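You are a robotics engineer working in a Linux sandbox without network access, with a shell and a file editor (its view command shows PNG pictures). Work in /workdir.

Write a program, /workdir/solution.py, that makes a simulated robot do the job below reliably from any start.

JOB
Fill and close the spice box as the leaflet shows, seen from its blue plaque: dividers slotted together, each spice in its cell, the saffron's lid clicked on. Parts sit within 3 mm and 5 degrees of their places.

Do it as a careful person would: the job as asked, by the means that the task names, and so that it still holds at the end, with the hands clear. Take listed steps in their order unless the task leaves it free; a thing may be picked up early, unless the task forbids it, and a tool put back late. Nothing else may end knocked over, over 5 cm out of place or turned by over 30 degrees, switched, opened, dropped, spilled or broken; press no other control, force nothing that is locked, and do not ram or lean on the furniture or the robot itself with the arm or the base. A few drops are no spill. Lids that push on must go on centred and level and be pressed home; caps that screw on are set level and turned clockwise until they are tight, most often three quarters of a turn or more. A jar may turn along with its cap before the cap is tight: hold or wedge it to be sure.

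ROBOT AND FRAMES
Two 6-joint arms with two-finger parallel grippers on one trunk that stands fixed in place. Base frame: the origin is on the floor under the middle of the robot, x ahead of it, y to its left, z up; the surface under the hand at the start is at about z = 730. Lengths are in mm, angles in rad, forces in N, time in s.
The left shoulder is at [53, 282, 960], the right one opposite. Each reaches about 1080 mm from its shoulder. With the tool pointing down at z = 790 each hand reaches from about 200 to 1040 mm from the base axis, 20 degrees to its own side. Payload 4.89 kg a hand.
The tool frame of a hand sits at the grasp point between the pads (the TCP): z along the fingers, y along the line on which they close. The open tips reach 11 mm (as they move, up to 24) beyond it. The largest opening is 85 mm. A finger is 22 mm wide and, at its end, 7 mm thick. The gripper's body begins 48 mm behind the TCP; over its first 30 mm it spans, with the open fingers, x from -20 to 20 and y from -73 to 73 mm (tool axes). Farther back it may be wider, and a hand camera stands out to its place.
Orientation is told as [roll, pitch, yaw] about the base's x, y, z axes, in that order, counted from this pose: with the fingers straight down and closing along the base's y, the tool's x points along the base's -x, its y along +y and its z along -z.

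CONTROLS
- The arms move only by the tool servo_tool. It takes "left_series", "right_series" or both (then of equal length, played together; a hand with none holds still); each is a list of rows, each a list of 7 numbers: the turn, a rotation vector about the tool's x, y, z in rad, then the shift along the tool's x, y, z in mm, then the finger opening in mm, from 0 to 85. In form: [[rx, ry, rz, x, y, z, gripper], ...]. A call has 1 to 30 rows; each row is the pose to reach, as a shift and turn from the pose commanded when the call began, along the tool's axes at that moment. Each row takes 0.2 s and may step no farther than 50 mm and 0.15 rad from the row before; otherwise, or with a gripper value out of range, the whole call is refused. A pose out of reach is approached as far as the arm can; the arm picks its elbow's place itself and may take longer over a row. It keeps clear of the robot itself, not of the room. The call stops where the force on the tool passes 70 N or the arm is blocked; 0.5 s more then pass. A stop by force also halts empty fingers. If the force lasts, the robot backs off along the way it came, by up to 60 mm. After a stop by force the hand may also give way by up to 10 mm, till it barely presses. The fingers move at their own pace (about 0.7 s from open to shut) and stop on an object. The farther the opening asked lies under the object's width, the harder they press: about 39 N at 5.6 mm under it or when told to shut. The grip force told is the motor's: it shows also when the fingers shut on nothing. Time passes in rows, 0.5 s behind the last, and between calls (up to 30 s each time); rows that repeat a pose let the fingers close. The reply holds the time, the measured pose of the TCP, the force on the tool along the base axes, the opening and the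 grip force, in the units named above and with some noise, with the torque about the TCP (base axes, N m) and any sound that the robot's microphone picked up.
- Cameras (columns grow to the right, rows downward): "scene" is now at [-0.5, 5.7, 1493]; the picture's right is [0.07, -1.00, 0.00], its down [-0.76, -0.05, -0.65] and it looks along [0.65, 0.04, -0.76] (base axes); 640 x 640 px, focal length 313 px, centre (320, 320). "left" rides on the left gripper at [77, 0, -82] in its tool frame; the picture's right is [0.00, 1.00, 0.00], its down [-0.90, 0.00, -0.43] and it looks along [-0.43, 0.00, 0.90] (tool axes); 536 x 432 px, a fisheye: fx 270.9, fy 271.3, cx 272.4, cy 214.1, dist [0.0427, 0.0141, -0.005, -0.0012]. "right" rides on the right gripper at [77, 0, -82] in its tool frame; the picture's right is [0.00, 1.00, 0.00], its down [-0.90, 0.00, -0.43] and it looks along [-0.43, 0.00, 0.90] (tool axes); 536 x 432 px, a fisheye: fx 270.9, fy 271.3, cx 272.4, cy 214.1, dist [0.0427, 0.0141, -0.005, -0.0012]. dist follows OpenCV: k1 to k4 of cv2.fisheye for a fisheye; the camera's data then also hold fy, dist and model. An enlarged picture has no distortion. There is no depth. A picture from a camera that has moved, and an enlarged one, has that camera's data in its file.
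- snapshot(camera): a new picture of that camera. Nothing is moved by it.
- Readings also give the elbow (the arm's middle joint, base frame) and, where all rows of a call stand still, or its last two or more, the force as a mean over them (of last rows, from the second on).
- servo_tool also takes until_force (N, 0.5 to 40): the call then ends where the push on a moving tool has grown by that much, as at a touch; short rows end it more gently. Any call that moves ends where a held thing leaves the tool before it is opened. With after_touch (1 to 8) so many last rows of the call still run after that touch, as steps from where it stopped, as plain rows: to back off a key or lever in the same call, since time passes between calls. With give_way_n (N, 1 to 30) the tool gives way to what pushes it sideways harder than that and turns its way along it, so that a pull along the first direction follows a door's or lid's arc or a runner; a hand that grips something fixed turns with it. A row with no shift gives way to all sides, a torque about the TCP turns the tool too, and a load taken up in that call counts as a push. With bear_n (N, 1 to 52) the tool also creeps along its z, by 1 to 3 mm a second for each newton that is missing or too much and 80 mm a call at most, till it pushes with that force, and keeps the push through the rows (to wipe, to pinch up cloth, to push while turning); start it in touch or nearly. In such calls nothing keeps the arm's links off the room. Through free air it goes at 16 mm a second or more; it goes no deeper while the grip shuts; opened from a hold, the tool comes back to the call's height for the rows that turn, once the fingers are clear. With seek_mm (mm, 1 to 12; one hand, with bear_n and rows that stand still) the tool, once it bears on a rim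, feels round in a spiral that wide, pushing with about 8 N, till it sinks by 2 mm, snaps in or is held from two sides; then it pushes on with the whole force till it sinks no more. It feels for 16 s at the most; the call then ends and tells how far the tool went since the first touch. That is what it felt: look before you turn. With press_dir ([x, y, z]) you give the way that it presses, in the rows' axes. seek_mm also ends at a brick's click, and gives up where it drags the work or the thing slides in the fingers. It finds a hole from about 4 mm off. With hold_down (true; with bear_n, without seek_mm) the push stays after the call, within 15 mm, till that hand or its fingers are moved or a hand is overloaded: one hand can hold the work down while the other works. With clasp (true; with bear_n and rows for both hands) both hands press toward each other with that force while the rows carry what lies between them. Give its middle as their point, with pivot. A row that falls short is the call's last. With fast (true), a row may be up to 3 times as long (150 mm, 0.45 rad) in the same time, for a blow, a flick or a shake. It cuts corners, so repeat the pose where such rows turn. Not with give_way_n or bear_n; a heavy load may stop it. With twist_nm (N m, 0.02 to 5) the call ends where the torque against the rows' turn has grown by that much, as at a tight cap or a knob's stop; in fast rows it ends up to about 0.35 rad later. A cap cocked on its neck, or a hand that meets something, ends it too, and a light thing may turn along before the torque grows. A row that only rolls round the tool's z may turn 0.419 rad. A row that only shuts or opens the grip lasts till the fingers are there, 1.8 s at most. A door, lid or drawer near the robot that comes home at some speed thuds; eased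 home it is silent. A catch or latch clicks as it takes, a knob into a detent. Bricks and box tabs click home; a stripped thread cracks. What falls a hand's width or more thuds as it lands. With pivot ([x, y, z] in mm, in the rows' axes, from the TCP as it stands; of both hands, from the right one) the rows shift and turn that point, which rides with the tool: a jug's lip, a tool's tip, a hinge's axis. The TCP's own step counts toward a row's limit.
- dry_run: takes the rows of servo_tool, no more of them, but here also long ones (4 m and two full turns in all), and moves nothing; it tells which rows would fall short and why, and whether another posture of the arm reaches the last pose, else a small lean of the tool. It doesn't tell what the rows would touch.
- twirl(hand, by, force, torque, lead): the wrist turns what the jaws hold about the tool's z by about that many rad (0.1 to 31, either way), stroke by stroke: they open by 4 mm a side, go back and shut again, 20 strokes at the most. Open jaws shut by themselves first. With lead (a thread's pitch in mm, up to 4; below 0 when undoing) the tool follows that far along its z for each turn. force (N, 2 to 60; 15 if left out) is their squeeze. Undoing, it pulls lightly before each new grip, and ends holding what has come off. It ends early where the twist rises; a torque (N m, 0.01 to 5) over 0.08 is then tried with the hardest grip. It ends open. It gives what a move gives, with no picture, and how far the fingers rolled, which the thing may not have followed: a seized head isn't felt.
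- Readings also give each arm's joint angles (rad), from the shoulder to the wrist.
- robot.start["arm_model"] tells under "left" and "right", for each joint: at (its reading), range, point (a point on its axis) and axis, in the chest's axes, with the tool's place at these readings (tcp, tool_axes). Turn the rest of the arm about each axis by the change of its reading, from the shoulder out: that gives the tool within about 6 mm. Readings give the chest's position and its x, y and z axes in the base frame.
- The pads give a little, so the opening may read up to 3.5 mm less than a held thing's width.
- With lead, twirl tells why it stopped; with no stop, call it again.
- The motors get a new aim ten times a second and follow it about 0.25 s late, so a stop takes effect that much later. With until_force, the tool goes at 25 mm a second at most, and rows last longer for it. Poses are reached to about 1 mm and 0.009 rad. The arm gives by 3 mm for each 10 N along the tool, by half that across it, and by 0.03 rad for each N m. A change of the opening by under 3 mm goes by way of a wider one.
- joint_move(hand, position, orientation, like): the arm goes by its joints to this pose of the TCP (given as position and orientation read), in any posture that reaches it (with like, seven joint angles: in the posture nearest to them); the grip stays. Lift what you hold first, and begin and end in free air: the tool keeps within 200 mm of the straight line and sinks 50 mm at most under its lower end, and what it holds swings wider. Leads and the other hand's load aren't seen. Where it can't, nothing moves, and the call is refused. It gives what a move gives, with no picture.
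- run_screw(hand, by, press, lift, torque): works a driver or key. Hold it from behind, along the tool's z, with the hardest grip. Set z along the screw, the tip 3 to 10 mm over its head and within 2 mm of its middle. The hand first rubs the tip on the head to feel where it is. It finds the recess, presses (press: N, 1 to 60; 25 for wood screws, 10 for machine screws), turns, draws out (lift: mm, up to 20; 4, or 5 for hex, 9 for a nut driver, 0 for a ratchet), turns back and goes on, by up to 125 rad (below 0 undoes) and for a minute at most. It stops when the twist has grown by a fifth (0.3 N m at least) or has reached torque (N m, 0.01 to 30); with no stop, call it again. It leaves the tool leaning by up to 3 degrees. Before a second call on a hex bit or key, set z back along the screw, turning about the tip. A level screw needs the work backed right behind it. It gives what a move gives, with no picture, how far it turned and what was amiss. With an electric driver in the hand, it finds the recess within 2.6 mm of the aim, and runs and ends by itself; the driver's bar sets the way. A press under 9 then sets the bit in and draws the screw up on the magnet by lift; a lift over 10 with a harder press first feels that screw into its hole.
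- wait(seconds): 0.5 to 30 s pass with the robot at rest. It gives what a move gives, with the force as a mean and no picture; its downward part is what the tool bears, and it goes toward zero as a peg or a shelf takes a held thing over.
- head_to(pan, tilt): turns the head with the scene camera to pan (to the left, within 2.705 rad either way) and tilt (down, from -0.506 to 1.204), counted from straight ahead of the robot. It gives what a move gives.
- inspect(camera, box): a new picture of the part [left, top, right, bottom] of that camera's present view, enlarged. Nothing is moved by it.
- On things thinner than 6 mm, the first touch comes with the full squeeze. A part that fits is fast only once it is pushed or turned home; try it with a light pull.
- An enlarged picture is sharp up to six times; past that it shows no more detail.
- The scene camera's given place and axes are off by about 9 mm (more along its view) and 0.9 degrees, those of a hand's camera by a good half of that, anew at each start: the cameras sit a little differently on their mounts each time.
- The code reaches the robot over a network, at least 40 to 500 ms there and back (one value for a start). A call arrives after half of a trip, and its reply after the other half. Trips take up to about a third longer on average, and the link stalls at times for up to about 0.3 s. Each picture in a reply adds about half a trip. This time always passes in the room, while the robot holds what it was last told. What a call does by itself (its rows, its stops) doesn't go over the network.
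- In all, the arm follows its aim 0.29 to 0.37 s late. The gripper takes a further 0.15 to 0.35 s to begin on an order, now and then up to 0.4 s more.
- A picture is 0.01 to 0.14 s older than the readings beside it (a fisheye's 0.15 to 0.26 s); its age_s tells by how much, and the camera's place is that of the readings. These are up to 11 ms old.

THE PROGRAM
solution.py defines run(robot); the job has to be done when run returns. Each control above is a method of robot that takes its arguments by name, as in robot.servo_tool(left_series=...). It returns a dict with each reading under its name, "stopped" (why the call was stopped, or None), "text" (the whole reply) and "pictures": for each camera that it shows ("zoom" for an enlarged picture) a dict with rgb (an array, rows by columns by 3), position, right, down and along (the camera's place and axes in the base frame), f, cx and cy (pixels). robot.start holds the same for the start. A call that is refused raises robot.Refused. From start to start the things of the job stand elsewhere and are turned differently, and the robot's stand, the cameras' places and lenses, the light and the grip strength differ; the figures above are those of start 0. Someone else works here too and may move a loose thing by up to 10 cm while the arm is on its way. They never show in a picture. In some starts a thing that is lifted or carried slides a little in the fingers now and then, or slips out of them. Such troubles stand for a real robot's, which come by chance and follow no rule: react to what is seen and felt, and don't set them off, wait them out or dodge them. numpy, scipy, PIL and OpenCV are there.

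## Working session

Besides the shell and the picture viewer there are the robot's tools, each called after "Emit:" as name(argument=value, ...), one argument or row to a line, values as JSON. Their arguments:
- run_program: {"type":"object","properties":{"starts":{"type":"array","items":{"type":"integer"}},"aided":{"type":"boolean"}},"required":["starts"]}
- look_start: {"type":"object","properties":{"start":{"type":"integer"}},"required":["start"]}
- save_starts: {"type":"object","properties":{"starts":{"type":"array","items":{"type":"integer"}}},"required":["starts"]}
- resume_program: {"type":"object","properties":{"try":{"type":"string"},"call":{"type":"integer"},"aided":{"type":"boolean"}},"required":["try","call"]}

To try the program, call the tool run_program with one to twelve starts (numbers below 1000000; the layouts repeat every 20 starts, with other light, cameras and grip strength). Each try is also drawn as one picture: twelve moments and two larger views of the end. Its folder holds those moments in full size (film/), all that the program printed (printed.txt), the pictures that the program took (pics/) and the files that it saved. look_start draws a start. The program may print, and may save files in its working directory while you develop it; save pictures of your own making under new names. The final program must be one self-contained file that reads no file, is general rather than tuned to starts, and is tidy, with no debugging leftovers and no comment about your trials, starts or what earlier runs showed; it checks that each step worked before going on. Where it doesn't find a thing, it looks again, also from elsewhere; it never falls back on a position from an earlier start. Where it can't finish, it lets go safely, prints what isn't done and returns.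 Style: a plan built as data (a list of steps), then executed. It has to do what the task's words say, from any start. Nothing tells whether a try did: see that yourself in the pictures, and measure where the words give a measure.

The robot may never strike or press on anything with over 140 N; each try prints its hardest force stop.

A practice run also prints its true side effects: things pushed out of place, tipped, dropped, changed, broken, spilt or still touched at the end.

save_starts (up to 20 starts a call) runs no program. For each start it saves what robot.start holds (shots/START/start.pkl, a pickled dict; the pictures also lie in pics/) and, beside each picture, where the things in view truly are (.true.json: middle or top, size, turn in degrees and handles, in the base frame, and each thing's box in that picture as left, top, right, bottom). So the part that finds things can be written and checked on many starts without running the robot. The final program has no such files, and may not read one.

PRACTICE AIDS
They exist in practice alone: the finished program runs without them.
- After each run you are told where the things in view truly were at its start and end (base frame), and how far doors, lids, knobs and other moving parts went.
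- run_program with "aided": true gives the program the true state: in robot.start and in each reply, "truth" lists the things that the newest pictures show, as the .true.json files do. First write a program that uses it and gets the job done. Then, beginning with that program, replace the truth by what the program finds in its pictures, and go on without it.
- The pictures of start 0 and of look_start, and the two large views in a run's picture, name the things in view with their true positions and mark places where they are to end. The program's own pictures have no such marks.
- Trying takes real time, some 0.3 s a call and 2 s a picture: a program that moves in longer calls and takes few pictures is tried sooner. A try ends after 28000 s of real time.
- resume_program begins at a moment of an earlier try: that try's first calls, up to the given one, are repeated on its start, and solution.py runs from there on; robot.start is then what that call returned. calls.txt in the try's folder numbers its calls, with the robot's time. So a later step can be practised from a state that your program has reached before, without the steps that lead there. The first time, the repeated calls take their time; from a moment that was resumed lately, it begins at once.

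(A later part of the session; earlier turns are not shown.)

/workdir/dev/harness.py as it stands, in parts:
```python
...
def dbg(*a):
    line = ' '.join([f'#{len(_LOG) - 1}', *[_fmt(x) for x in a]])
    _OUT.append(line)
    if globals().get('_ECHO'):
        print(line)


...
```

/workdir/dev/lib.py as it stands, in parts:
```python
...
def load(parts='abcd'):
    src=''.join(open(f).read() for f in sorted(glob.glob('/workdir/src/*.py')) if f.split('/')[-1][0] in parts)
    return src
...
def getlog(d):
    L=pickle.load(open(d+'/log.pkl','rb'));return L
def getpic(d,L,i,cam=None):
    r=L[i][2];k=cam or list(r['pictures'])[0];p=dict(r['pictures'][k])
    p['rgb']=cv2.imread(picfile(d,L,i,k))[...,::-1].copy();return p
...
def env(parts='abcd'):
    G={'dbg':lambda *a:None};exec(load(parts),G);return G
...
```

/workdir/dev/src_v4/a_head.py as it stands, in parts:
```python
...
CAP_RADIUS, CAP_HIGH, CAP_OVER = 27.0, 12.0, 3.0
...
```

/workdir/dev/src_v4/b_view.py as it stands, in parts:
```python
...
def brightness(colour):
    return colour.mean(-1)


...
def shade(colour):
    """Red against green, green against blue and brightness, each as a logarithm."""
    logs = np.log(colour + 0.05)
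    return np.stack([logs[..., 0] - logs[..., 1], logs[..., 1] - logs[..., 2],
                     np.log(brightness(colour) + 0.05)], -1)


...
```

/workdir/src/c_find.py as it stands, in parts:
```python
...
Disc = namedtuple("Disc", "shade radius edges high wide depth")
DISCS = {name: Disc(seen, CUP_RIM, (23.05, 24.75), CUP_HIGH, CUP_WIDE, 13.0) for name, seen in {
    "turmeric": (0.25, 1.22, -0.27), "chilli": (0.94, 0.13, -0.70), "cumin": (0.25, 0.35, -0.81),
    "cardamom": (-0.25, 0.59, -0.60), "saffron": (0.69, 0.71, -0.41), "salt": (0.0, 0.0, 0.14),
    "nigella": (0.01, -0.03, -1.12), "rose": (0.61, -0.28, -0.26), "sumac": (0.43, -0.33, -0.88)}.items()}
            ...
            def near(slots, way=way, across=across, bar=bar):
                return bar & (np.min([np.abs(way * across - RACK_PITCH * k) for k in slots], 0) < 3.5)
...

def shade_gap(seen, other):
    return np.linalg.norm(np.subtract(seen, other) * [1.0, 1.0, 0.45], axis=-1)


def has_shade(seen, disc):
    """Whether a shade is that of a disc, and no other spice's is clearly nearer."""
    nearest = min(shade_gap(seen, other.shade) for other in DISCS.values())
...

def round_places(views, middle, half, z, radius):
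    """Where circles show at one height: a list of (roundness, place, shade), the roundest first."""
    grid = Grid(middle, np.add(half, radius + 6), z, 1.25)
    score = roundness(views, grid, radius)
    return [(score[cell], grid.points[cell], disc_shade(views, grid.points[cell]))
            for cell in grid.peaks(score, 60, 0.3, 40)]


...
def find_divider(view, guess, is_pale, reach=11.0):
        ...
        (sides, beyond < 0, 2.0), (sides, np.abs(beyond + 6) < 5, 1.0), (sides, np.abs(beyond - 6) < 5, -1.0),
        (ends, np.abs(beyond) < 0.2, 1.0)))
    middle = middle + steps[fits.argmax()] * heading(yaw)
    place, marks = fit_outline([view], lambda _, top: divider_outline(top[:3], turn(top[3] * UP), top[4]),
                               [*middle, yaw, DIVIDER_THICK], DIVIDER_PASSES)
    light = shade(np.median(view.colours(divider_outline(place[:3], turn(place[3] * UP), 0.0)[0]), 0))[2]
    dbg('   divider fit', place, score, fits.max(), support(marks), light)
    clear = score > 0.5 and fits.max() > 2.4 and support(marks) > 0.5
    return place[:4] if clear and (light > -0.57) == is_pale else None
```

```bash
cd /workdir && cat > tmp/t2.py <<'EOF'
import sys; sys.path.insert(0,'dev')
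from lib import *
G=env('abc');R=pickle.load(open('tmp/shades.pkl','rb'))
img=np.full((1000,1700,3),255,np.uint8)
COL={'turmeric':(0,200,230),'chilli':(0,0,220),'cumin':(30,80,130),'cardamom':(0,170,0),'saffron':(0,130,255),'salt':(160,160,160),'nigella':(0,0,0),'rose':(200,100,255),'sumac':(130,0,110),'cap':(255,120,0)}
for k,disc in G['DISCS'].items():
    S=np.array([r[3] for r in R if r[2]==k]);gap=G['shade_gap'](S,disc.shade)
    ok=np.array([G['has_shade'](s,disc) for s in S])
    print(k,len(S),'ref',disc.shade,'med',np.median(S,0),'min',S.min(0),'max',S.max(0),'gap99',np.percentile(gap,[90,99,100]),'rej',(~ok).sum())
    for s in S:
        cv2.circle(img,(int(250+450*s[0]),int(750-450*s[1])),2,COL[k],-1)
        cv2.circle(img,(int(1100+450*s[0]),int(150-450*s[2])),2,COL[k],-1)
    cv2.circle(img,(int(250+450*disc.shade[0]),int(750-450*disc.shade[1])),135,COL[k],1)
cv2.imwrite('tmp/m.png',img)
for r in R:
    if not G['has_shade'](r[3],G['DISCS'][r[2]]): print(r)
EOF
python3 tmp/t2.py | cut -c1-250 | head -70
```

```text
turmeric 201 ref (0.25, 1.22, -0.27) med [ 0.25  1.23 -0.3 ] min [ 0.03  0.82 -0.66] max [ 0.28  1.35 -0.16] gap99 [0.31 0.41 0.44] rej 24
chilli 193 ref (0.94, 0.13, -0.7) med [ 0.95  0.15 -0.72] min [ 0.88  0.08 -1.06] max [ 1.01  0.23 -0.5 ] gap99 [0.1  0.14 0.16] rej 0
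cumin 192 ref (0.25, 0.35, -0.81) med [ 0.24  0.35 -0.82] min [ 0.21  0.3  -1.11] max [ 0.3   0.43 -0.6 ] gap99 [0.08 0.14 0.14] rej 0
cardamom 199 ref (-0.25, 0.59, -0.6) med [-0.26  0.58 -0.63] min [-0.29  0.54 -1.07] max [-0.18  0.64 -0.45] gap99 [0.12 0.21 0.21] rej 0
saffron 141 ref (0.69, 0.71, -0.41) med [ 0.69  0.69 -0.45] min [ 0.26  0.2  -0.94] max [ 0.72  0.78 -0.27] gap99 [0.19 0.26 0.71] rej 1
salt 234 ref (0.0, 0.0, 0.14) med [-0.   -0.01  0.1 ] min [-0.06 -0.07 -0.2 ] max [0.06 0.03 0.31] gap99 [0.09 0.13 0.16] rej 0
nigella 181 ref (0.01, -0.03, -1.12) med [ 0.01 -0.03 -1.19] min [-0.03 -0.09 -1.43] max [ 0.06  0.02 -0.92] gap99 [0.09 0.13 0.15] rej 0
rose 192 ref (0.61, -0.28, -0.26) med [ 0.6  -0.29 -0.28] min [ 0.39 -0.35 -0.66] max [ 0.65 -0.17 -0.08] gap99 [0.11 0.2  0.24] rej 0
sumac 201 ref (0.43, -0.33, -0.88) med [ 0.43 -0.34 -0.92] min [ 0.39 -0.39 -1.3 ] max [ 0.49 -0.26 -0.64] gap99 [0.13 0.18 0.19] rej 0
cap 174 ref (0.61, 0.77, -0.4) med [ 0.61  0.8  -0.45] min [ 0.39  0.3  -0.69] max [ 0.65  1.02 -0.14] gap99 [0.19 0.44 0.53] rej 4
('runs/031_start103', 42, 'cap', array([ 0.45,  0.39, -0.37], dtype=float32), array([219.37, 128.  ,  77.27], dtype=float32), array([231., 217., 201.], dtype=float32), np.float64(0.8124448692958501))
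('runs/031_start103', 159, 'cap', array([ 0.41,  0.31, -0.34], dtype=float32), array([234.28, 142.18,  93.46], dtype=float32), array([247., 233., 216.], dtype=float32), np.float64(0.9289107439585605))
('runs/031_start103', 162, 'turmeric', array([ 0.14,  0.84, -0.18], dtype=float32), array([252.13, 209.97,  78.22], dtype=float32), array([237., 228., 212.], dtype=float32), np.float64(0.7717337906870156))
('runs/031_start103', 164, 'turmeric', array([ 0.05,  0.84, -0.19], dtype=float32), array([254.93, 240.09,  90.32], dtype=float32), array([256., 253., 236.], dtype=float32), np.float64(0.7278421120271643))
('runs/031_start103', 316, 'turmeric', array([ 0.07,  0.82, -0.2 ], dtype=float32), array([254.74, 230.15,  87.85], dtype=float32), array([255., 248., 231.], dtype=float32), np.float64(0.939068635526147))
('runs/031_start103', 318, 'turmeric', array([ 0.03,  1.01, -0.21], dtype=float32), array([254.8 , 245.97,  81.12], dtype=float32), array([256., 256., 255.], dtype=float32), np.float64(0.950490477364062))
('runs/031_start103', 414, 'turmeric', array([ 0.06,  0.86, -0.2 ], dtype=float32), array([254.71, 238.66,  92.84], dtype=float32), array([256., 256., 253.], dtype=float32), np.float64(0.7270723915367728))
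('runs/031_start103', 444, 'turmeric', array([ 0.1 ,  0.84, -0.22], dtype=float32), array([254.9 , 224.41,  83.52], dtype=float32), array([256., 250., 232.], dtype=float32), np.float64(0.9775154267519531))
('runs/031_start103', 446, 'turmeric', array([ 0.13,  0.94, -0.25], dtype=float32), array([254.82, 215.14,  70.9 ], dtype=float32), array([255., 248., 230.], dtype=float32), np.float64(0.9722349024037298))
('runs/031_start103', 448, 'turmeric', array([ 0.09,  0.88, -0.23], dtype=float32), array([254.86, 230.74,  83.07], dtype=float32), array([256., 256., 241.], dtype=float32), np.float64(0.9625697617472748))
('runs/031_start103', 455, 'turmeric', array([ 0.05,  0.89, -0.2 ], dtype=float32), array([254.77, 241.79,  90.05], dtype=float32), array([256., 256., 251.], dtype=float32), np.float64(0.9771821531679082))
('runs/031_start103', 457, 'turmeric', array([ 0.13,  0.91, -0.24], dtype=float32), array([254.8, 214.2,  72.8], dtype=float32), array([254., 244., 226.], dtype=float32), np.float64(0.9712949440154077))
('runs/031_start103', 459, 'turmeric', array([ 0.15,  0.87, -0.21], dtype=float32), array([254.81, 210.59,  75.66], dtype=float32), array([245., 236., 219.], dtype=float32), np.float64(0.9617077967686017))
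('runs/031_start103', 466, 'turmeric', array([ 0.1 ,  0.87, -0.23], dtype=float32), array([254.68, 227.54,  82.61], dtype=float32), array([256., 255., 239.], dtype=float32), np.float64(0.9775777168401943))
('runs/031_start103', 471, 'turmeric', array([ 0.13,  0.87, -0.22], dtype=float32), array([254.79, 212.32,  76.22], dtype=float32), array([249., 239., 222.], dtype=float32), np.float64(0.9786479063880262))
('runs/031_start103', 473, 'turmeric', array([ 0.12,  0.84, -0.21], dtype=float32), array([254.84, 216.32,  80.49], dtype=float32), array([250., 241., 224.], dtype=float32), np.float64(0.9139142360149972))
('runs/031_start103', 475, 'turmeric', array([ 0.14,  0.83, -0.21], dtype=float32), array([252.79, 210.42,  79.09], dtype=float32), array([244., 236., 220.], dtype=float32), np.float64(0.8859357664912667))
('runs/031_start103', 477, 'turmeric', array([ 0.13,  0.93, -0.26], dtype=float32), array([254.69, 221.07,  73.52], dtype=float32), array([256., 255., 237.], dtype=float32), np.float64(0.9747471837433636))
('runs/031_start103', 482, 'turmeric', array([ 0.09,  0.86, -0.22], dtype=float32), array([254.84, 230.12,  84.33], dtype=float32), array([256., 255., 240.], dtype=float32), np.float64(0.9776528786485236))
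('runs/031_start103', 484, 'turmeric', array([ 0.06,  0.87, -0.2 ], dtype=float32), array([254.75, 239.77,  91.13], dtype=float32), array([256., 256., 250.], dtype=float32), np.float64(0.9158764920343713))
('runs/031_start103', 486, 'turmeric', array([ 0.1 ,  0.84, -0.22], dtype=float32), array([254.94, 229.61,  87.24], dtype=float32), array([256., 255., 241.], dtype=float32), np.float64(0.8882332697329428))
('runs/031_start103', 488, 'turmeric', array([ 0.11,  0.94, -0.24], dtype=float32), array([254.87, 228.13,  77.32], dtype=float32), array([256., 256., 244.], dtype=float32), np.float64(0.9746124945676233))
('runs/031_start103', 493, 'turmeric', array([ 0.1 ,  0.86, -0.23], dtype=float32), array([254.76, 228.92,  83.91], dtype=float32), array([256., 255., 240.], dtype=float32), np.float64(0.9772287662061926))
('runs/031_start103', 498, 'turmeric', array([ 0.1 ,  0.85, -0.23], dtype=float32), array([254.73, 225.84,  83.07], dtype=float32), array([256., 253., 235.], dtype=float32), np.float64(0.9782005238874941))
('runs/031_start103', 510, 'turmeric', array([ 0.09,  0.88, -0.23], dtype=float32), array([254.75, 231.24,  83.98], dtype=float32), array([256., 256., 243.], dtype=float32), np.float64(0.9764507229052144))
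('runs/031_start103', 522, 'turmeric', array([ 0.09,  0.87, -0.22], dtype=float32), array([254.79, 230.96,  84.34], dtype=float32), array([256., 255., 242.], dtype=float32), np.float64(0.9778675807425349))
('runs/031_start105', 42, 'cap', array([ 0.39,  0.3 , -0.14], dtype=float32), array([164.12, 110.14,  86.87], dtype=float32), array([143., 145., 158.], dtype=float32), np.float64(0.9249015930599762))
('runs/031_start105', 464, 'saffron', array([ 0.26,  0.2 , -0.94], dtype=float32), array([75.91, 57.79, 49.4 ], dtype=float32), array([173., 176., 190.], dtype=float32), np.float64(0.8969240766960723))
('runs/031_start106', 155, 'cap', array([ 0.46,  0.47, -0.22], dtype=float32), array([188.85, 113.06,  67.34], dtype=float32), array([166., 162., 161.], dtype=float32), np.float64(0.9422186347140672))
```

View /workdir/tmp/m.png

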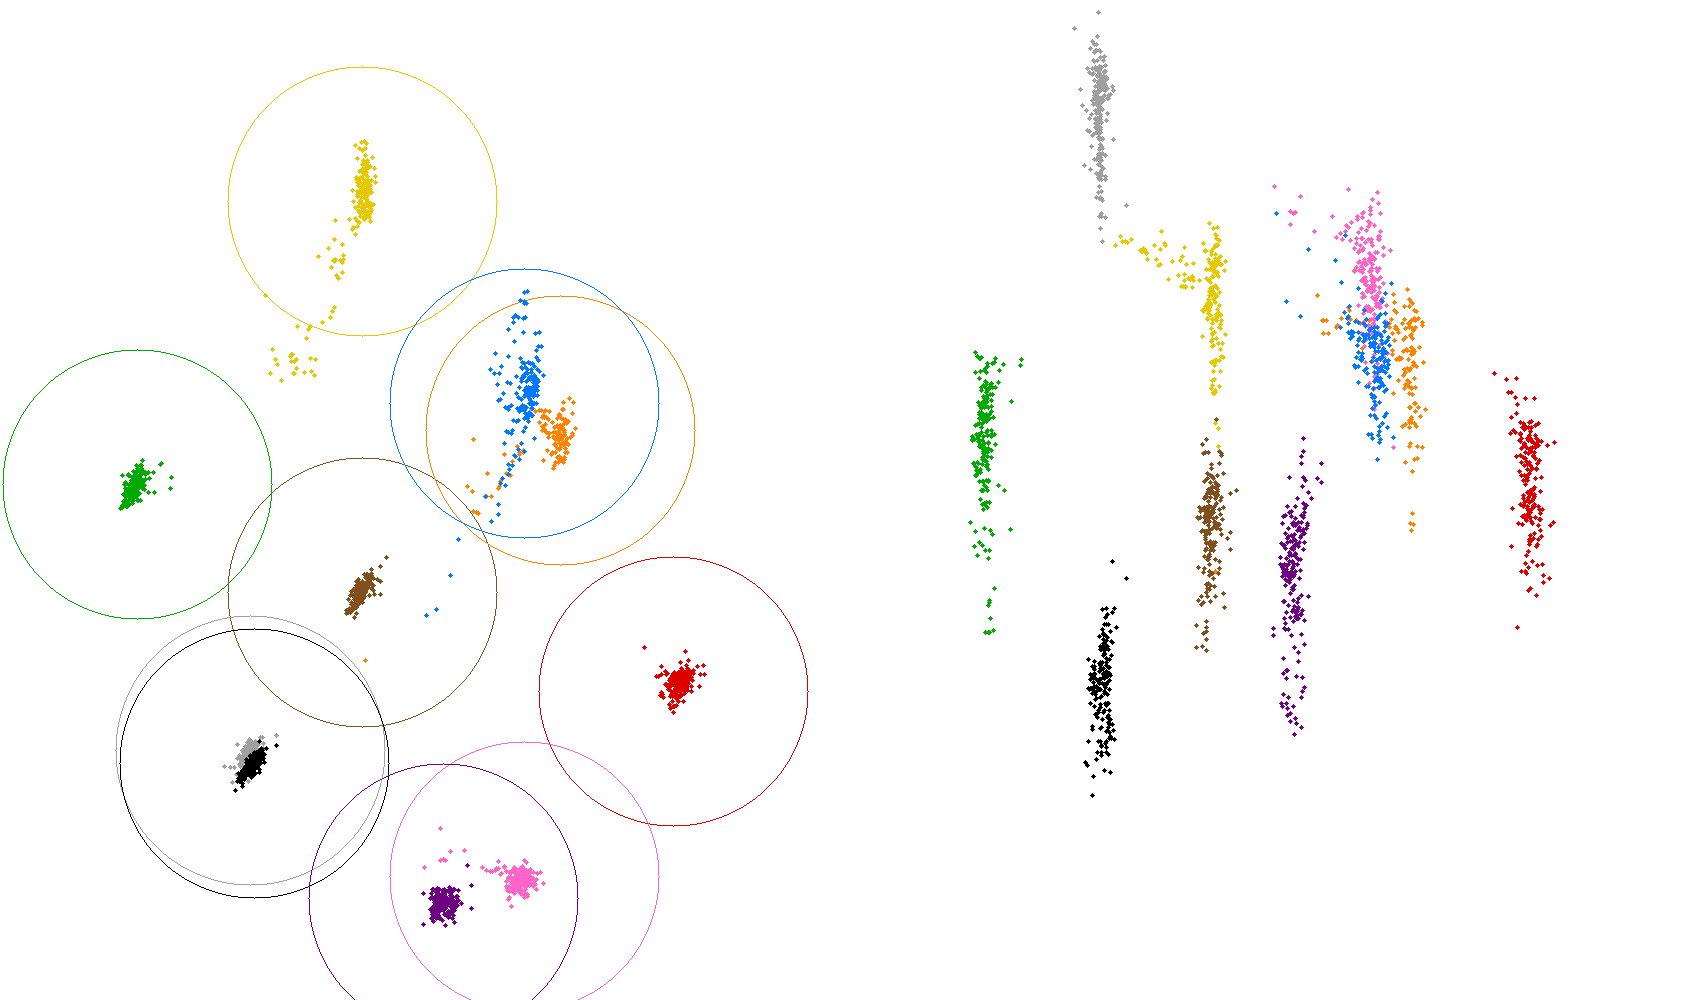

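```bash
cd /workdir && python3 - <<'EOF'
import re
p='src/c_find.py';s=open(p).read()
old='''def shade_gap(seen, other):
    return np.linalg.norm(np.subtract(seen, other) * [1.0, 1.0, 0.45], axis=-1)
'''
new='''def shade_gap(seen, other):
    """How unlike two shades are.  A bright one may be washed out by strong light."""
    fades = np.linspace(0.0, 0.45, 6) if other[2] > -0.5 else [0.0]
    return np.min([np.linalg.norm((seen - np.multiply(other, 1 - fade)) * [1.0, 1.0, 0.45], axis=-1) + 0.15 * fade
                   for fade in fades], 0)
'''
assert old in s
open(p,'w').write(s.replace(old,new))
EOF
cat > tmp/t3.py <<'EOF'
import sys; sys.path.insert(0,'dev')
from lib import *
from collections import Counter
G=env('abc');R=pickle.load(open('tmp/shades.pkl','rb'))
C=Counter();near={}
for r in R:
    gaps={k:G['shade_gap'](r[3],d.shade) for k,d in G['DISCS'].items()};m=min(gaps.values())
    for k,d in G['DISCS'].items():
        ok=G['has_shade'](r[3],d)
        if (k==r[2])!=ok: C[(r[2],k,ok)]+=1
        near.setdefault((r[2],k),[]).append(min(0.3,m+0.12)-gaps[k])
print(C)
for (a,b),v in near.items():
    v=np.array(v)
    if a==b: print('own',a,np.sort(v)[:5])
for (a,b),v in near.items():
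    v=np.array(v)
    if a!=b and v.max()>-0.12: print('other',a,b,np.sort(v)[::-1][:5])
W={}
for r in R: W.setdefault(r[0],[]).append(r[5].max())
print(sorted(int(max(v)) for v in W.values()))
EOF
python3 tmp/t3.py; ls runs/*/dbg.txt | wc -l
```

```text
Counter({('cap', 'saffron', np.True_): 171, ('saffron', 'cap', np.True_): 140, ('rose', 'sumac', np.True_): 4, ('cap', 'cumin', np.True_): 1, ('saffron', 'cumin', np.True_): 1, ('saffron', 'saffron', np.False_): 1})
own rose [0.11 0.12 0.12 0.12 0.12]
own turmeric [0.1  0.11 0.12 0.12 0.12]
own chilli [0.12 0.12 0.12 0.12 0.12]
own cumin [0.12 0.12 0.12 0.12 0.12]
own cardamom [0.09 0.09 0.09 0.09 0.1 ]
own saffron [-0.18  0.04  0.08  0.09  0.09]
own sumac [0.11 0.12 0.12 0.12 0.12]
own cap [0.05 0.05 0.05 0.06 0.06]
own salt [0.12 0.12 0.12 0.12 0.12]
own nigella [0.12 0.12 0.12 0.12 0.12]
other rose sumac [ 0.06  0.03  0.03  0.   -0.  ]
other cumin saffron [-0.05 -0.1  -0.1  -0.11 -0.11]
other cumin cap [-0.03 -0.09 -0.09 -0.09 -0.1 ]
other saffron cumin [ 0.12 -0.15 -0.16 -0.17 -0.18]
other saffron nigella [-0.07 -0.6  -0.62 -0.62 -0.63]
other saffron cap [0.12 0.12 0.12 0.12 0.12]
other sumac rose [-0.01 -0.01 -0.02 -0.02 -0.03]
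other cap turmeric [-0.11 -0.11 -0.11 -0.11 -0.11]
other cap cumin [ 0.01 -0.02 -0.05 -0.15 -0.19]
other cap saffron [0.12 0.12 0.12 0.12 0.12]
[148, 152, 157, 160, 162, 163, 163, 164, 166, 168, 171, 171, 172, 173, 175, 177, 177, 177, 177, 177, 179, 179, 181, 182, 182, 182, 182, 184, 184, 184, 184, 185, 189, 190, 191, 191, 193, 196, 196, 196, 198, 199, 199, 200, 201, 202, 202, 203, 203, 207, 209, 209, 213, 215, 215, 216, 218, 222, 225, 225, 230, 234, 239, 247, 252, 256]
126
```

```bash
cd /workdir && python3 - <<'EOF'
p='src/c_find.py';s=open(p).read()
a=s.index('def shade_gap');b=s.index('def round_places')
s=s[:a]+'''def shade_gap(seen, other, light=0.45):
    """How unlike two shades are; light: the weight of their brightness."""
    return np.linalg.norm(np.subtract(seen, other) * [1.0, 1.0, light], axis=-1)


def has_shade(seen, disc):
    """Whether a shade is that of a disc rather than another's.  Strong light may wash out a bright one."""
    def gap(other):
        fades = np.linspace(0.0, 0.45 * (other.shade[2] > -0.5), 6)
        return (shade_gap(seen, np.outer(1 - fades, other.shade), 0.3) + 0.15 * fades).min()

    return gap(disc) < min(0.27, min(map(gap, DISCS.values())) + 0.04)


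'''+s[b:]
a=s.index('    "turmeric": (0.25');b=s.index('STEEL = ')
s=s[:a]+'''    "turmeric": (0.25, 1.22, -0.33), "chilli": (0.94, 0.14, -0.74), "cumin": (0.25, 0.35, -0.83),
    "cardamom": (-0.25, 0.59, -0.68), "saffron": (0.65, 0.74, -0.45), "salt": (0.0, 0.0, 0.1),
    "nigella": (0.01, -0.03, -1.17), "rose": (0.61, -0.28, -0.33), "sumac": (0.43, -0.33, -0.93)}.items()}
DISCS["cap"] = Disc(DISCS["saffron"].shade, CAP_RADIUS, (CAP_RADIUS,), CAP_HIGH, 2 * CAP_RADIUS, 9.0)
'''+s[b:]
open(p,'w').write(s)
EOF
cat > tmp/t3.py <<'EOF'
import sys; sys.path.insert(0,'dev')
from lib import *
from collections import Counter
G=env('abc');R=pickle.load(open('tmp/shades.pkl','rb'))
C=Counter();near={}
def gap(seen,other):
    fades = np.linspace(0.0, 0.45 * (other.shade[2] > -0.5), 6)
    return (G['shade_gap'](seen, np.outer(1 - fades, other.shade), 0.3) + 0.15 * fades).min()
own={}
for r in R:
    gaps={k:gap(r[3],d) for k,d in G['DISCS'].items()};m=min(gaps.values())
    own.setdefault(r[2],[]).append(gaps[r[2]])
    for k,d in G['DISCS'].items():
        ok=G['has_shade'](r[3],d)
        if (k==r[2])!=ok: C[(r[2],k,ok)]+=1
        near.setdefault((r[2],k),[]).append(gaps[k]-gaps[r[2]])
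print(C)
for a,v in own.items(): print('own',a,np.sort(v)[::-1][:6])
for (a,b),v in near.items():
    v=np.array(v)
    if a!=b and v.min()<0.2: print('other',a,b,np.sort(v)[:6])
EOF
python3 tmp/t3.py
```

```text
Counter({('cap', 'saffron', np.True_): 172, ('saffron', 'cap', np.True_): 140, ('cap', 'cap', np.False_): 2, ('saffron', 'cumin', np.True_): 1, ('saffron', 'saffron', np.False_): 1})
own rose [0.13 0.11 0.1  0.09 0.09 0.09]
own turmeric [0.2  0.18 0.17 0.17 0.17 0.15]
own chilli [0.13 0.1  0.09 0.09 0.09 0.09]
own cumin [0.1  0.1  0.09 0.09 0.09 0.08]
own cardamom [0.12 0.12 0.12 0.12 0.11 0.11]
own saffron [0.38 0.13 0.13 0.12 0.12 0.12]
own sumac [0.11 0.11 0.11 0.11 0.1  0.1 ]
own cap [0.28 0.28 0.26 0.26 0.26 0.26]
own salt [0.1  0.09 0.08 0.08 0.08 0.08]
own nigella [0.09 0.09 0.09 0.08 0.08 0.07]
other rose sumac [0.13 0.13 0.14 0.14 0.14 0.15]
other cumin saffron [0.13 0.13 0.16 0.17 0.18 0.18]
other cumin cap [0.13 0.13 0.16 0.17 0.18 0.18]
other saffron cumin [-0.22  0.25  0.26  0.27  0.28  0.28]
other saffron salt [0.07 0.66 0.67 0.67 0.69 0.69]
other saffron nigella [-0.03  0.7   0.71  0.71  0.73  0.73]
other saffron rose [0.12 0.69 0.7  0.7  0.74 0.74]
other saffron sumac [0.18 0.79 0.8  0.81 0.84 0.84]
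other saffron cap [0. 0. 0. 0. 0. 0.]
other sumac rose [0.05 0.08 0.08 0.09 0.1  0.11]
other cap turmeric [0.13 0.14 0.14 0.15 0.16 0.16]
other cap cumin [0.04 0.07 0.09 0.2  0.25 0.26]
other cap saffron [0. 0. 0. 0. 0. 0.]
other salt nigella [0.2  0.21 0.23 0.23 0.23 0.23]
```

```bash
cd /workdir && sed -i 's/"saffron": (0.65, 0.74, -0.45)/"saffron": (0.64, 0.79, -0.45)/; s/return gap(disc) < min(0.27,/return gap(disc) < min(0.3,/' src/c_find.py && python3 tmp/t3.py | head -12
echo; echo "--- margins over all logged runs"
python3 - <<'EOF'
import glob,re,numpy as np
np.set_printoptions(suppress=True,linewidth=200,precision=2)
D=[];S=[];Cal=[];Lid=[];Ctr=[];FS=[]
for f in sorted(glob.glob('/workdir/runs/0[12]*/dbg.txt')+glob.glob('/workdir/runs/03*/dbg.txt')):
    r=f.split('/')[-2];step=''
    if int(r[:3])<18: continue
    for l in open(f):
        if ' STEP ' in l: step=l.split('STEP')[1].strip()
        if 'divider fit' in l and step.endswith(' 0'):
            v=l.split(']')[1].split()
            if len(v)==4: D.append((r,step,*map(float,v)))
        m=re.match(r'#\d+ calibrate (\w+) \[.*?\] \((.*)\)',l)
        if m: Cal.append((min(map(float,m.group(2).split(','))),r))
        if '   square [' in l: v=l.split(']')[1].split(); S.append((float(v[0]),int(v[1]),r,step))
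        if '   lid [' in l: Lid.append((float(l.split(']')[1]),r,step))
        if '   centre [' in l: Ctr.append((float(l.split(']')[-1]),r,step))
        if 'find_square' in l: FS.append((float(l.split(']')[-1]),r,step))
print('dark lightest',sorted([(d[5],d[0]) for d in D if 'dark' in d[1]])[::-1][:8])
print('pale darkest',sorted([(d[5],d[0]) for d in D if 'pale' in d[1]])[:8])
for k,n in ((2,'score>0.5'),(3,'fits>2.4'),(4,'support>0.5')): print(n,sorted([(d[k],d[0],d[1][8:12]) for d in D])[:12])
print('cal',sorted(Cal)[:8]);print('square',sorted(S)[:14]);print('lid',sorted(Lid)[:14]);print('centre',sorted(Ctr)[:25]);print('fs',sorted(FS)[:8])
print(len({d[0] for d in D}))
EOF
```

```text
Counter({('cap', 'saffron', np.True_): 174, ('saffron', 'cap', np.True_): 140, ('cap', 'cumin', np.True_): 1, ('saffron', 'cumin', np.True_): 1, ('saffron', 'saffron', np.False_): 1})
own rose [0.13 0.11 0.1  0.09 0.09 0.09]
own turmeric [0.2  0.18 0.17 0.17 0.17 0.15]
own chilli [0.13 0.1  0.09 0.09 0.09 0.09]
own cumin [0.1  0.1  0.09 0.09 0.09 0.08]
own cardamom [0.12 0.12 0.12 0.12 0.11 0.11]
own saffron [0.39 0.17 0.16 0.16 0.15 0.15]
own sumac [0.11 0.11 0.11 0.11 0.1  0.1 ]
own cap [0.23 0.23 0.21 0.21 0.21 0.21]
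own salt [0.1  0.09 0.08 0.08 0.08 0.08]
own nigella [0.09 0.09 0.09 0.08 0.08 0.07]
other rose sumac [0.13 0.13 0.14 0.14 0.14 0.15]

--- margins over all logged runs
dark lightest [(-0.66, '023_start69'), (-0.66, '023_start69'), (-0.67, '019_start29'), (-0.7, '026_start77'), (-0.7, '026_start76'), (-0.7, '019_start29'), (-0.71, '031_start105'), (-0.71, '031_start105')]
pale darkest [(-0.68, '019_start31'), (-0.67, '019_start27'), (-0.57, '021_start23'), (-0.54, '019_start31'), (-0.35, '026_start83'), (-0.35, '026_start83'), (-0.33, '026_start82'), (-0.33, '026_start82')]
score>0.5 [(0.53, '019_start31', 'righ'), (0.57, '019_start31', 'left'), (0.92, '019_start27', 'left'), (0.92, '019_start27', 'righ'), (0.92, '026_start74', 'far '), (0.93, '019_start27', 'near'), (0.93, '019_start49', 'far '), (0.93, '021_start34', 'far '), (0.94, '019_start34', 'far '), (0.94, '019_start49', 'near'), (0.95, '018_start22', 'far '), (0.95, '019_start48', 'near')]
fits>2.4 [(2.39, '019_start31', 'righ'), (2.61, '019_start31', 'left'), (2.88, '021_start23', 'righ'), (3.06, '019_start27', 'righ'), (3.69, '018_start24', 'far '), (3.71, '019_start27', 'left'), (3.71, '026_start74', 'far '), (3.72, '026_start74', 'left'), (3.74, '027_start64', 'far '), (3.75, '018_start24', 'far '), (3.75, '026_start74', 'near'), (3.75, '027_start67', 'left')]
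support>0.5 [(0.32, '019_start31', 'righ'), (0.37, '019_start31', 'left'), (0.71, '031_start101', 'righ'), (0.73, '026_start77', 'far '), (0.74, '019_start27', 'righ'), (0.76, '023_start69', 'far '), (0.78, '018_start21', 'righ'), (0.78, '019_start34', 'near'), (0.78, '019_start49', 'far '), (0.78, '026_start77', 'far '), (0.79, '026_start81', 'near'), (0.8, '018_start21', 'righ')]
cal [(0.84, '021_start28'), (0.85, '019_start28'), (0.86, '018_start24'), (0.88, '026_start77'), (0.89, '021_start34'), (0.9, '023_start64'), (0.9, '028_start64'), (0.91, '019_start34')]
square [(0.69, 23, '031_start105', 'put the saffron in its cell 0'), (0.69, 28, '026_start78', 'put the chilli in its cell 0'), (0.7, 24, '023_start65', 'put the saffron in its cell 0'), (0.7, 29, '026_start78', 'put the turmeric in its cell 0'), (0.7, 33, '026_start77', 'put the saffron in its cell 0'), (0.71, 23, '029_start63', 'put the saffron in its cell 3'), (0.71, 30, '027_start64', 'drop salt 0'), (0.71, 31, '029_start60', 'put the turmeric in its cell 1'), (0.72, 31, '023_start68', "click the saffron's lid on 1"), (0.72, 32, '029_start61', 'put the turmeric in its cell 1'), (0.73, 26, '026_start78', 'put the cumin in its cell 0'), (0.73, 27, '026_start73', 'put the turmeric in its cell 0'), (0.73, 27, '026_start78', 'put the cardamom in its cell 0'), (0.73, 27, '026_start78', 'put the saffron in its cell 0')]
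lid [(0.04, '024_start70', 'close the box 2'), (0.04, '024_start70', 'close the box 3'), (0.05, '024_start70', 'close the box 1'), (0.06, '024_start70', 'close the box 1'), (0.11, '024_start60', 'close the box 1'), (0.19, '024_start60', 'close the box 1'), (0.21, '024_start60', 'close the box 1'), (0.22, '024_start60', 'close the box 3'), (0.26, '024_start60', 'close the box 2'), (0.26, '024_start70', 'close the box 2'), (0.28, '024_start70', 'close the box 1'), (0.28, '024_start70', 'close the box 3'), (0.44, '024_start70', 'close the box 1'), (0.45, '024_start60', 'close the box 1')]
centre [(0.0, '026_start77', 'put the nigella in its cell 0'), (0.0, '029_start61', 'put the rose in its cell 0'), (0.01, '025_start60', 'drop turmeric 0'), (0.01, '031_start103', 'put the saffron in its cell 0'), (0.02, '025_start61', 'drop rose 0'), (0.04, '023_start68', 'put the rose in its cell 0'), (0.04, '026_start75', 'put the turmeric in its cell 0'), (0.05, '023_start67', 'put the saffron in its cell 0'), (0.05, '026_start80', 'put the cardamom in its cell 0'), (0.06, '027_start67', 'drop cumin 0'), (0.07, '023_start71', 'put the saffron in its cell 0'), (0.1, '026_start73', 'put the chilli in its cell 0'), (0.12, '027_start68', 'drop salt 0'), (0.15, '023_start63', 'put the sumac in its cell 0'), (0.21, '027_start60', 'put rose 0'), (0.5, '029_start64', 'put the salt in its cell 1'), (0.56, '028_start64', 'put the salt in its cell 6'), (0.75, '029_start64', 'put the salt in its cell 1'), (0.85, '026_start80', "click the saffron's lid on 0"), (0.86, '023_start67', "click the saffron's lid on 0"), (0.86, '026_start75', 'put the salt in its cell 0'), (0.86, '027_start67', 'drop cap 0'), (0.86, '029_start64', 'centre the cups 0'), (0.86, '029_start64', 'centre the cups 0'), (0.87, '023_start60',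 'put the rose in its cell 0')]
fs [(0.58, '024_start70', 'close the box 3'), (0.59, '024_start70', 'close the box 1'), (0.59, '024_start70', 'close the box 2'), (0.63, '024_start60', 'close the box 1'), (0.64, '024_start60', 'close the box 2'), (0.64, '024_start60', 'close the box 3'), (0.68, '019_start28', 'align the right camera 0'), (0.69, '021_start28', 'align the right camera 0')]
77
```

```bash
cd /workdir && sed -i 's/(light > -0.57) == is_pale/(light > -0.49) == is_pale/' src/c_find.py && for r in runs/031_start10[01256]; do echo $r; grep -h "CASE\|TRUTH\|REFIT\|TROUBLE" $r/dbg.txt | grep -v lost | sed "s/'name': 'spice box lid', //; s/'size.*'yaw/yaw/; s/'box.*//" | cut -c1-170; done
cat > tmp/t4.py <<'EOF'
import sys; sys.path.insert(0,'dev')
from lib import *
G=env('ab');rows=[]
for d in sorted(glob.glob('shots/*')):
    S=pickle.load(open(d+'/start.pkl','rb'))
    for k in ('left','right'):
        v=G['View'](S['pictures'][k],85,np.zeros(7));g=v.rgb.mean(-1)
        flat=g>0.85*v.white.mean()
        noise=np.median(np.abs(cv2.Laplacian(g,-1))[flat])/v.white.mean()*100
        sharp=np.percentile(np.hypot(*np.gradient(g)),99.7)/v.white.mean()
        rows.append((d[6:],k,v.white.max(),np.log(v.white[0]/v.white[2]),noise,sharp))
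for j,n in ((2,'white'),(3,'cast'),(4,'noise'),(5,'sharp')):
    r=sorted(rows,key=lambda x:x[j]);f=lambda x:f'{x[0]}{x[1][0]}:{x[j]:.2f}'
    print(n,'low',[f(x) for x in r[:6]],'median',round(float(r[len(r)//2][j]),2),'high',[f(x) for x in r[-6:]])
for st in (100,101,102,103,105,106):
    L=getlog(f'runs/031_start{st}')
    print(st,[G['View'](getpic(f'runs/031_start{st}',L,0,k),85,np.zeros(7)).white for k in('left','right')])
EOF
python3 tmp/t4.py
```

```text
runs/031_start100
#557 CASE [668.44 231.96 768.88 0.0348] [619.73 67.95 -0.0012]
#579 TRUTH ({'centre': [617.0, 329.0, 769.0], yaw': -84.0, 'tilt': 4, 'foot_top_z': [730.0, 807.0], 'handles': [[618.0, 329.0, 793.0]]})
#583 REFIT 0.98 [0.0831 0.733 -0.596] [-0.0054 0.0094 0.0045]
#626 CASE [666.46 194.90 768.72 0.0202] [619.47 67.92 -0.0010]
#648 TRUTH ({'centre': [625.0, 274.0, 769.0], yaw': -88.0, 'tilt': 4, 'foot_top_z': [730.0, 807.0], 'handles': [[627.0, 274.0, 793.0]]})
#652 REFIT 0.74 [0.911 0.612 -0.583] [-0.0011 0.0087 0.0058]
#695 CASE [661.41 128.60 768.75 0.0085] [619.55 67.79 -0.0010]
#717 TRUTH ({'centre': [618.0, 164.0, 793.0], yaw': -89.0, 'tilt': 14, 'foot_top_z': [738.0, 848.0], 'handles': [[618.0, 171.0, 817.0]]})
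#721 REFIT 0.88 [0.897 0.534 -0.600] [-0.0033 0.0010 -0.0072]
#784 CASE [658.89 124.16 768.68 0.0071] [619.49 67.90 -0.0021]
#806 TRUTH ({'centre': [619.0, 132.0, 793.0], yaw': -90.0, 'tilt': 3, 'foot_top_z': [757.0, 829.0], 'handles': [[619.0, 133.0, 818.0]]})
#810 REFIT 0.80 [0.986 0.412 -0.0445] [0.0009 0.0029 0.0026]
#900 CASE [668.78 213.80 768.73 0.0197] [619.27 67.99 -0.0014]
#922 TRUTH ({'centre': [620.0, 287.0, 769.0], yaw': -89.0, 'tilt': 4, 'foot_top_z': [730.0, 807.0], 'handles': [[622.0, 287.0, 793.0]]})
#926 REFIT 0.75 [1.085 0.274 -0.484] [0.0011 0.0099 -0.0025]
#968 CASE [662.77 147.37 768.73 0.0139] [619.35 67.85 -0.0015]
#990 TRUTH ({'centre': [622.0, 206.0, 787.0], yaw': -89.0, 'tilt': 16, 'foot_top_z': [730.0, 844.0], 'handles': [[622.0, 213.0, 811.0]]})
#994 REFIT 0.76 [0.601 0.0116 -0.305] [0.0060 -0.0018 0.0029]
runs/031_start101
#504 CASE [716.16 271.75 769.18 -0.0972] [658.43 76.63 0.0754]
#526 TRUTH ({'centre': [662.0, 351.0, 769.0], yaw': -10.0, 'tilt': 4, 'foot_top_z': [730.0, 807.0], 'handles': [[663.0, 353.0, 793.0]]})
#530 REFIT 0.98 [-0.238 -0.418 -0.354] [-0.0078 -0.0236 0.0048]
#570 CASE [706.28 174.36 768.97 -0.0071] [658.30 76.86 0.0751]
#592 TRUTH ({'centre': [666.0, 247.0, 789.0], yaw': -4.0, 'tilt': 15, 'foot_top_z': [734.0, 844.0], 'handles': [[666.0, 254.0, 813.0]]})
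#596 REFIT 0.71 [-0.506 -0.545 -0.239] [0.0073 0.0156 0.0087]
#659 CASE [699.33 133.45 768.93 0.0254] [658.44 76.88 0.0752]
#681 TRUTH ({'centre': [659.0, 168.0, 796.0], yaw': 0.0, 'tilt': 12, 'foot_top_z': [744.0, 849.0], 'handles': [[659.0, 173.0, 821.0]]})
#685 REFIT 0.73 [-0.783 -0.804 0.0330] [-0.0042 0.0120 -0.0046]
#725 CASE [698.92 132.65 768.92 0.0336] [658.21 76.61 0.0756]
#747 TRUTH ({'centre': [665.0, 148.0, 794.0], yaw': -1.0, 'tilt': 16, 'foot_top_z': [730.0, 858.0], 'handles': [[667.0, 154.0, 818.0]]})
#751 REFIT 0.67 [-0.918 -1.019 -0.166] [0.0070 0.0037 0.0131]
#790 CASE [711.30 215.39 768.86 -0.0378] [658.25 76.80 0.0751]
#812 TRUTH ({'centre': [654.0, 305.0, 769.0], yaw': -10.0, 'tilt': 4, 'foot_top_z': [730.0, 807.0], 'handles': [[653.0, 304.0, 793.0]]})
#816 REFIT 0.79 [-0.320 -0.0145 -0.402] [0.0199 0.0409 0.0028]
#880 CASE [704.24 157.03 768.92 0.0044] [658.31 76.49 0.0756]
#902 TRUTH ({'centre': [662.0, 234.0, 789.0], yaw': -3.0, 'tilt': 15, 'foot_top_z': [734.0, 844.0], 'handles': [[662.0, 240.0, 813.0]]})
#906 REFIT 0.78 [-0.352 -0.879 -0.199] [0.0070 0.0105 0.0076]
runs/031_start102
#535 CASE [582.49 301.10 768.72 0.0363] [507.47 24.83 -0.495]
#557 TRUTH ({'centre': [552.0, 356.0, 771.0], yaw': -82.0, 'tilt': 4, 'foot_top_z': [730.0, 812.0], 'handles': [[551.0, 356.0, 796.0]]})
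#561 REFIT 0.95 [0.231 0.447 0.144] [-0.0347 0.0133 0.0129]
#603 CASE [568.50 198.19 768.67 -0.154] [507.24 24.35 -0.496]
#625 TRUTH ({'centre': [512.0, 289.0, 770.0], yaw': -88.0, 'tilt': 4, 'foot_top_z': [730.0, 809.0], 'handles': [[510.0, 288.0, 795.0]]})
#629 REFIT 0.94 [-0.315 0.664 -0.414] [-0.0105 -0.0095 0.0123]
#671 CASE [559.29 95.40 768.84 -0.363] [507.29 24.58 -0.495]
#693 TRUTH ({'centre': [501.0, 179.0, 788.0], yaw': -102.0, 'tilt': 17, 'foot_top_z': [730.0, 846.0], 'handles': [[503.0, 186.0, 812.0]]})
#697 REFIT 0.71 [-0.0435 0.701 -0.191] [0.0074 -0.0210 0.0043]
#761 CASE [557.69 67.79 768.90 -0.407] [507.21 24.73 -0.495]
#783 TRUTH ({'centre': [506.0, 104.0, 796.0], yaw': -111.0, 'tilt': 15, 'foot_top_z': [730.0, 863.0], 'handles': [[503.0, 110.0, 820.0]]})
#787 REFIT 0.78 [-0.200 0.570 0.296] [-0.0114 0.0168 0.0302]
#866 CASE [575.30 242.96 768.56 -0.0659] [507.26 24.28 -0.494]
#888 TRUTH ({'centre': [508.0, 326.0, 769.0], yaw': -80.0, 'tilt': 4, 'foot_top_z': [730.0, 807.0], 'handles': [[507.0, 326.0, 793.0]]})
#892 REFIT 0.95 [0.319 0.582 -0.605] [0.0128 -0.0098 -0.0039]
#935 CASE [560.97 109.90 768.72 -0.323] [507.46 24.29 -0.495]
#957 TRUTH ({'centre': [516.0, 181.0, 787.0], yaw': -97.0, 'tilt': 16, 'foot_top_z': [730.0, 844.0], 'handles': [[517.0, 188.0, 811.0]]})
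#961 REFIT 0.72 [-0.0881 0.771 -0.365] [0.0037 -0.0065 0.0081]
runs/031_start105
#52 TROUBLE the part slipped out of the fingers 
#432 TROUBLE the part slipped out of the fingers 
#587 TROUBLE the hand met something on its way down 
#695 CASE [656.65 338.21 768.73 -0.297] [587.21 113.09 -0.0664]
#717 TRUTH ({'centre': [632.0, 397.0, 769.0], yaw': 159.0, 'tilt': 4, 'foot_top_z': [730.0, 807.0], 'handles': [[632.0, 399.0, 793.0]]})
#721 REFIT 1.00 [-0.609 -1.304 -0.688] [-0.0090 0.0249 0.0003]
#762 CASE [645.98 241.34 768.75 -0.203] [587.12 113.00 -0.0662]
#784 TRUTH ({'centre': [596.0, 338.0, 771.0], yaw': 171.0, 'tilt': 4, 'foot_top_z': [730.0, 813.0], 'handles': [[595.0, 336.0, 796.0]]})
#788 REFIT 0.76 [-0.254 -1.086 0.0708] [-0.0073 -0.0245 0.0062]
#831 CASE [638.69 154.18 768.65 -0.112] [587.07 112.71 -0.0670]
#853 TRUTH ({'centre': [582.0, 251.0, 794.0], yaw': 172.0, 'tilt': 16, 'foot_top_z': [730.0, 859.0], 'handles': [[581.0, 257.0, 818.0]]})
#857 REFIT 0.85 [-0.131 -1.407 -0.107] [0.0155 -0.0085 -0.0220]
#925 CASE [643.52 152.84 768.59 -0.119] [587.26 112.65 -0.0671]
#947 TRUTH ({'centre': [592.0, 194.0, 796.0], yaw': 172.0, 'tilt': 13, 'foot_top_z': [742.0, 849.0], 'handles': [[592.0, 199.0, 820.0]]})
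#951 REFIT 0.73 [-0.594 -1.396 -0.343] [0.0123 0.0153 -0.0072]
#993 CASE [658.19 317.88 768.59 -0.279] [587.24 112.94 -0.0673]
#1015 TRUTH ({'centre': [610.0, 389.0, 769.0], yaw': 161.0, 'tilt': 4, 'foot_top_z': [730.0, 807.0], 'handles': [[608.0, 390.0, 793.0]]})
#1019 REFIT 1.00 [-0.240 -0.623 -0.725] [0.0090 -0.0074 0.0048]
#1062 CASE [645.83 218.32 768.81 -0.180] [587.09 112.81 -0.0672]
#1084 TRUTH ({'centre': [585.0, 312.0, 787.0], yaw': 166.0, 'tilt': 6, 'foot_top_z': [744.0, 830.0], 'handles': [[585.0, 315.0, 812.0]]})
#1088 REFIT 0.69 [-0.103 -0.879 -0.444] [-0.0005 0.0077 -0.0068]
runs/031_start106
#558 CASE [497.71 398.44 768.74 -0.581] [431.10 191.90 1.623]
#583 TRUTH ({'centre': [504.0, 436.0, 761.0], yaw': -126.0, 'tilt': 0, 'foot_top_z': [730.0, 792.0], 'handles': [[504.0, 436.0, 786.0]]})
#587 REFIT 0.94 [0.0987 0.404 0.0406] [-0.0001 -0.0012 -0.0099]
#629 CASE [498.42 336.54 768.79 -0.375] [430.78 191.72 1.622]
#654 TRUTH ({'centre': [434.0, 438.0, 771.0], yaw': -129.0, 'tilt': 4, 'foot_top_z': [730.0, 812.0], 'handles': [[432.0, 438.0, 796.0]]})
#658 REFIT 0.85 [0.575 0.774 0.253] [0.0031 -0.0032 0.0011]
#700 CASE [493.32 252.30 768.73 -0.125] [431.01 191.76 1.622]
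#725 TRUTH ({'centre': [454.0, 322.0, 795.0], yaw': -104.0, 'tilt': 11, 'foot_top_z': [745.0, 845.0], 'handles': [[455.0, 327.0, 819.0]]})
#729 REFIT 0.83 [1.030 0.993 -0.111] [-0.0055 0.0105 0.0072]
#771 CASE [491.96 228.65 768.70 -0.0636] [430.95 191.71 1.623]
#796 TRUTH ({'centre': [424.0, 299.0, 795.0], yaw': -104.0, 'tilt': 15, 'foot_top_z': [730.0, 859.0], 'handles': [[422.0, 306.0, 819.0]]})
#800 REFIT 0.85 [0.617 0.590 -0.298] [-0.0144 0.0168 0.0138]
#861 CASE [496.80 359.08 768.76 -0.441] [430.73 191.61 1.622]
#886 TRUTH ({'centre': [450.0, 443.0, 771.0], yaw': -129.0, 'tilt': 4, 'foot_top_z': [730.0, 812.0], 'handles': [[449.0, 443.0, 796.0]]})
#890 REFIT 0.90 [1.220 0.805 0.403] [0.0016 -0.0037 -0.0103]
#930 CASE [494.93 271.26 768.76 -0.186] [430.89 191.67 1.622]
#955 TRUTH ({'centre': [415.0, 381.0, 792.0], yaw': -114.0, 'tilt': 14, 'foot_top_z': [730.0, 855.0], 'handles': [[411.0, 386.0, 817.0]]})
#959 REFIT 0.77 [1.036 0.348 0.598] [-0.0045 0.0057 0.0159]
white low ['1011r:144.00', '3l:146.00', '3r:148.00', '1018l:151.00', '16r:151.00', '1018r:152.00'] median 179.0 high ['7l:218.00', '1005l:222.00', '15r:225.00', '1039l:230.00', '1028l:239.00', '7r:252.00']
cast low ['1036r:-0.11', '1036l:-0.11', '8l:-0.09', '18l:-0.08', '1000l:-0.08', '1031l:-0.08'] median 0.04 high ['1003r:0.16', '1027l:0.16', '1004r:0.16', '1039r:0.18', '1023r:0.22', '17l:0.22']
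noise low ['7r:0.67', '1028l:0.88', '1007l:0.96', '13l:0.96', '7l:0.97', '1005r:0.99'] median 1.33 high ['1011r:1.64', '3r:1.65', '3l:1.66', '18r:1.70', '1018l:1.82', '11l:2.17']
sharp low ['1007l:0.22', '1007r:0.22', '1006l:0.24', '7r:0.24', '1038l:0.24', '1022r:0.25'] median 0.34 high ['1028r:0.45', '15l:0.45', '19r:0.45', '1018l:0.46', '19l:0.47', '18r:0.49']
100 [array([187., 167., 169.], dtype=float32), array([154., 150., 152.], dtype=float32)]
101 [array([191., 177., 168.], dtype=float32), array([237., 219., 204.], dtype=float32)]
102 [array([216., 211., 212.], dtype=float32), array([186., 170., 162.], dtype=float32)]
103 [array([222., 210., 197.], dtype=float32), array([241. , 228. , 209.5], dtype=float32)]
105 [array([157., 162., 180.], dtype=float32), array([180., 177., 187.], dtype=float32)]
106 [array([165., 165., 166.], dtype=float32), array([216., 203., 197.], dtype=float32)]
```

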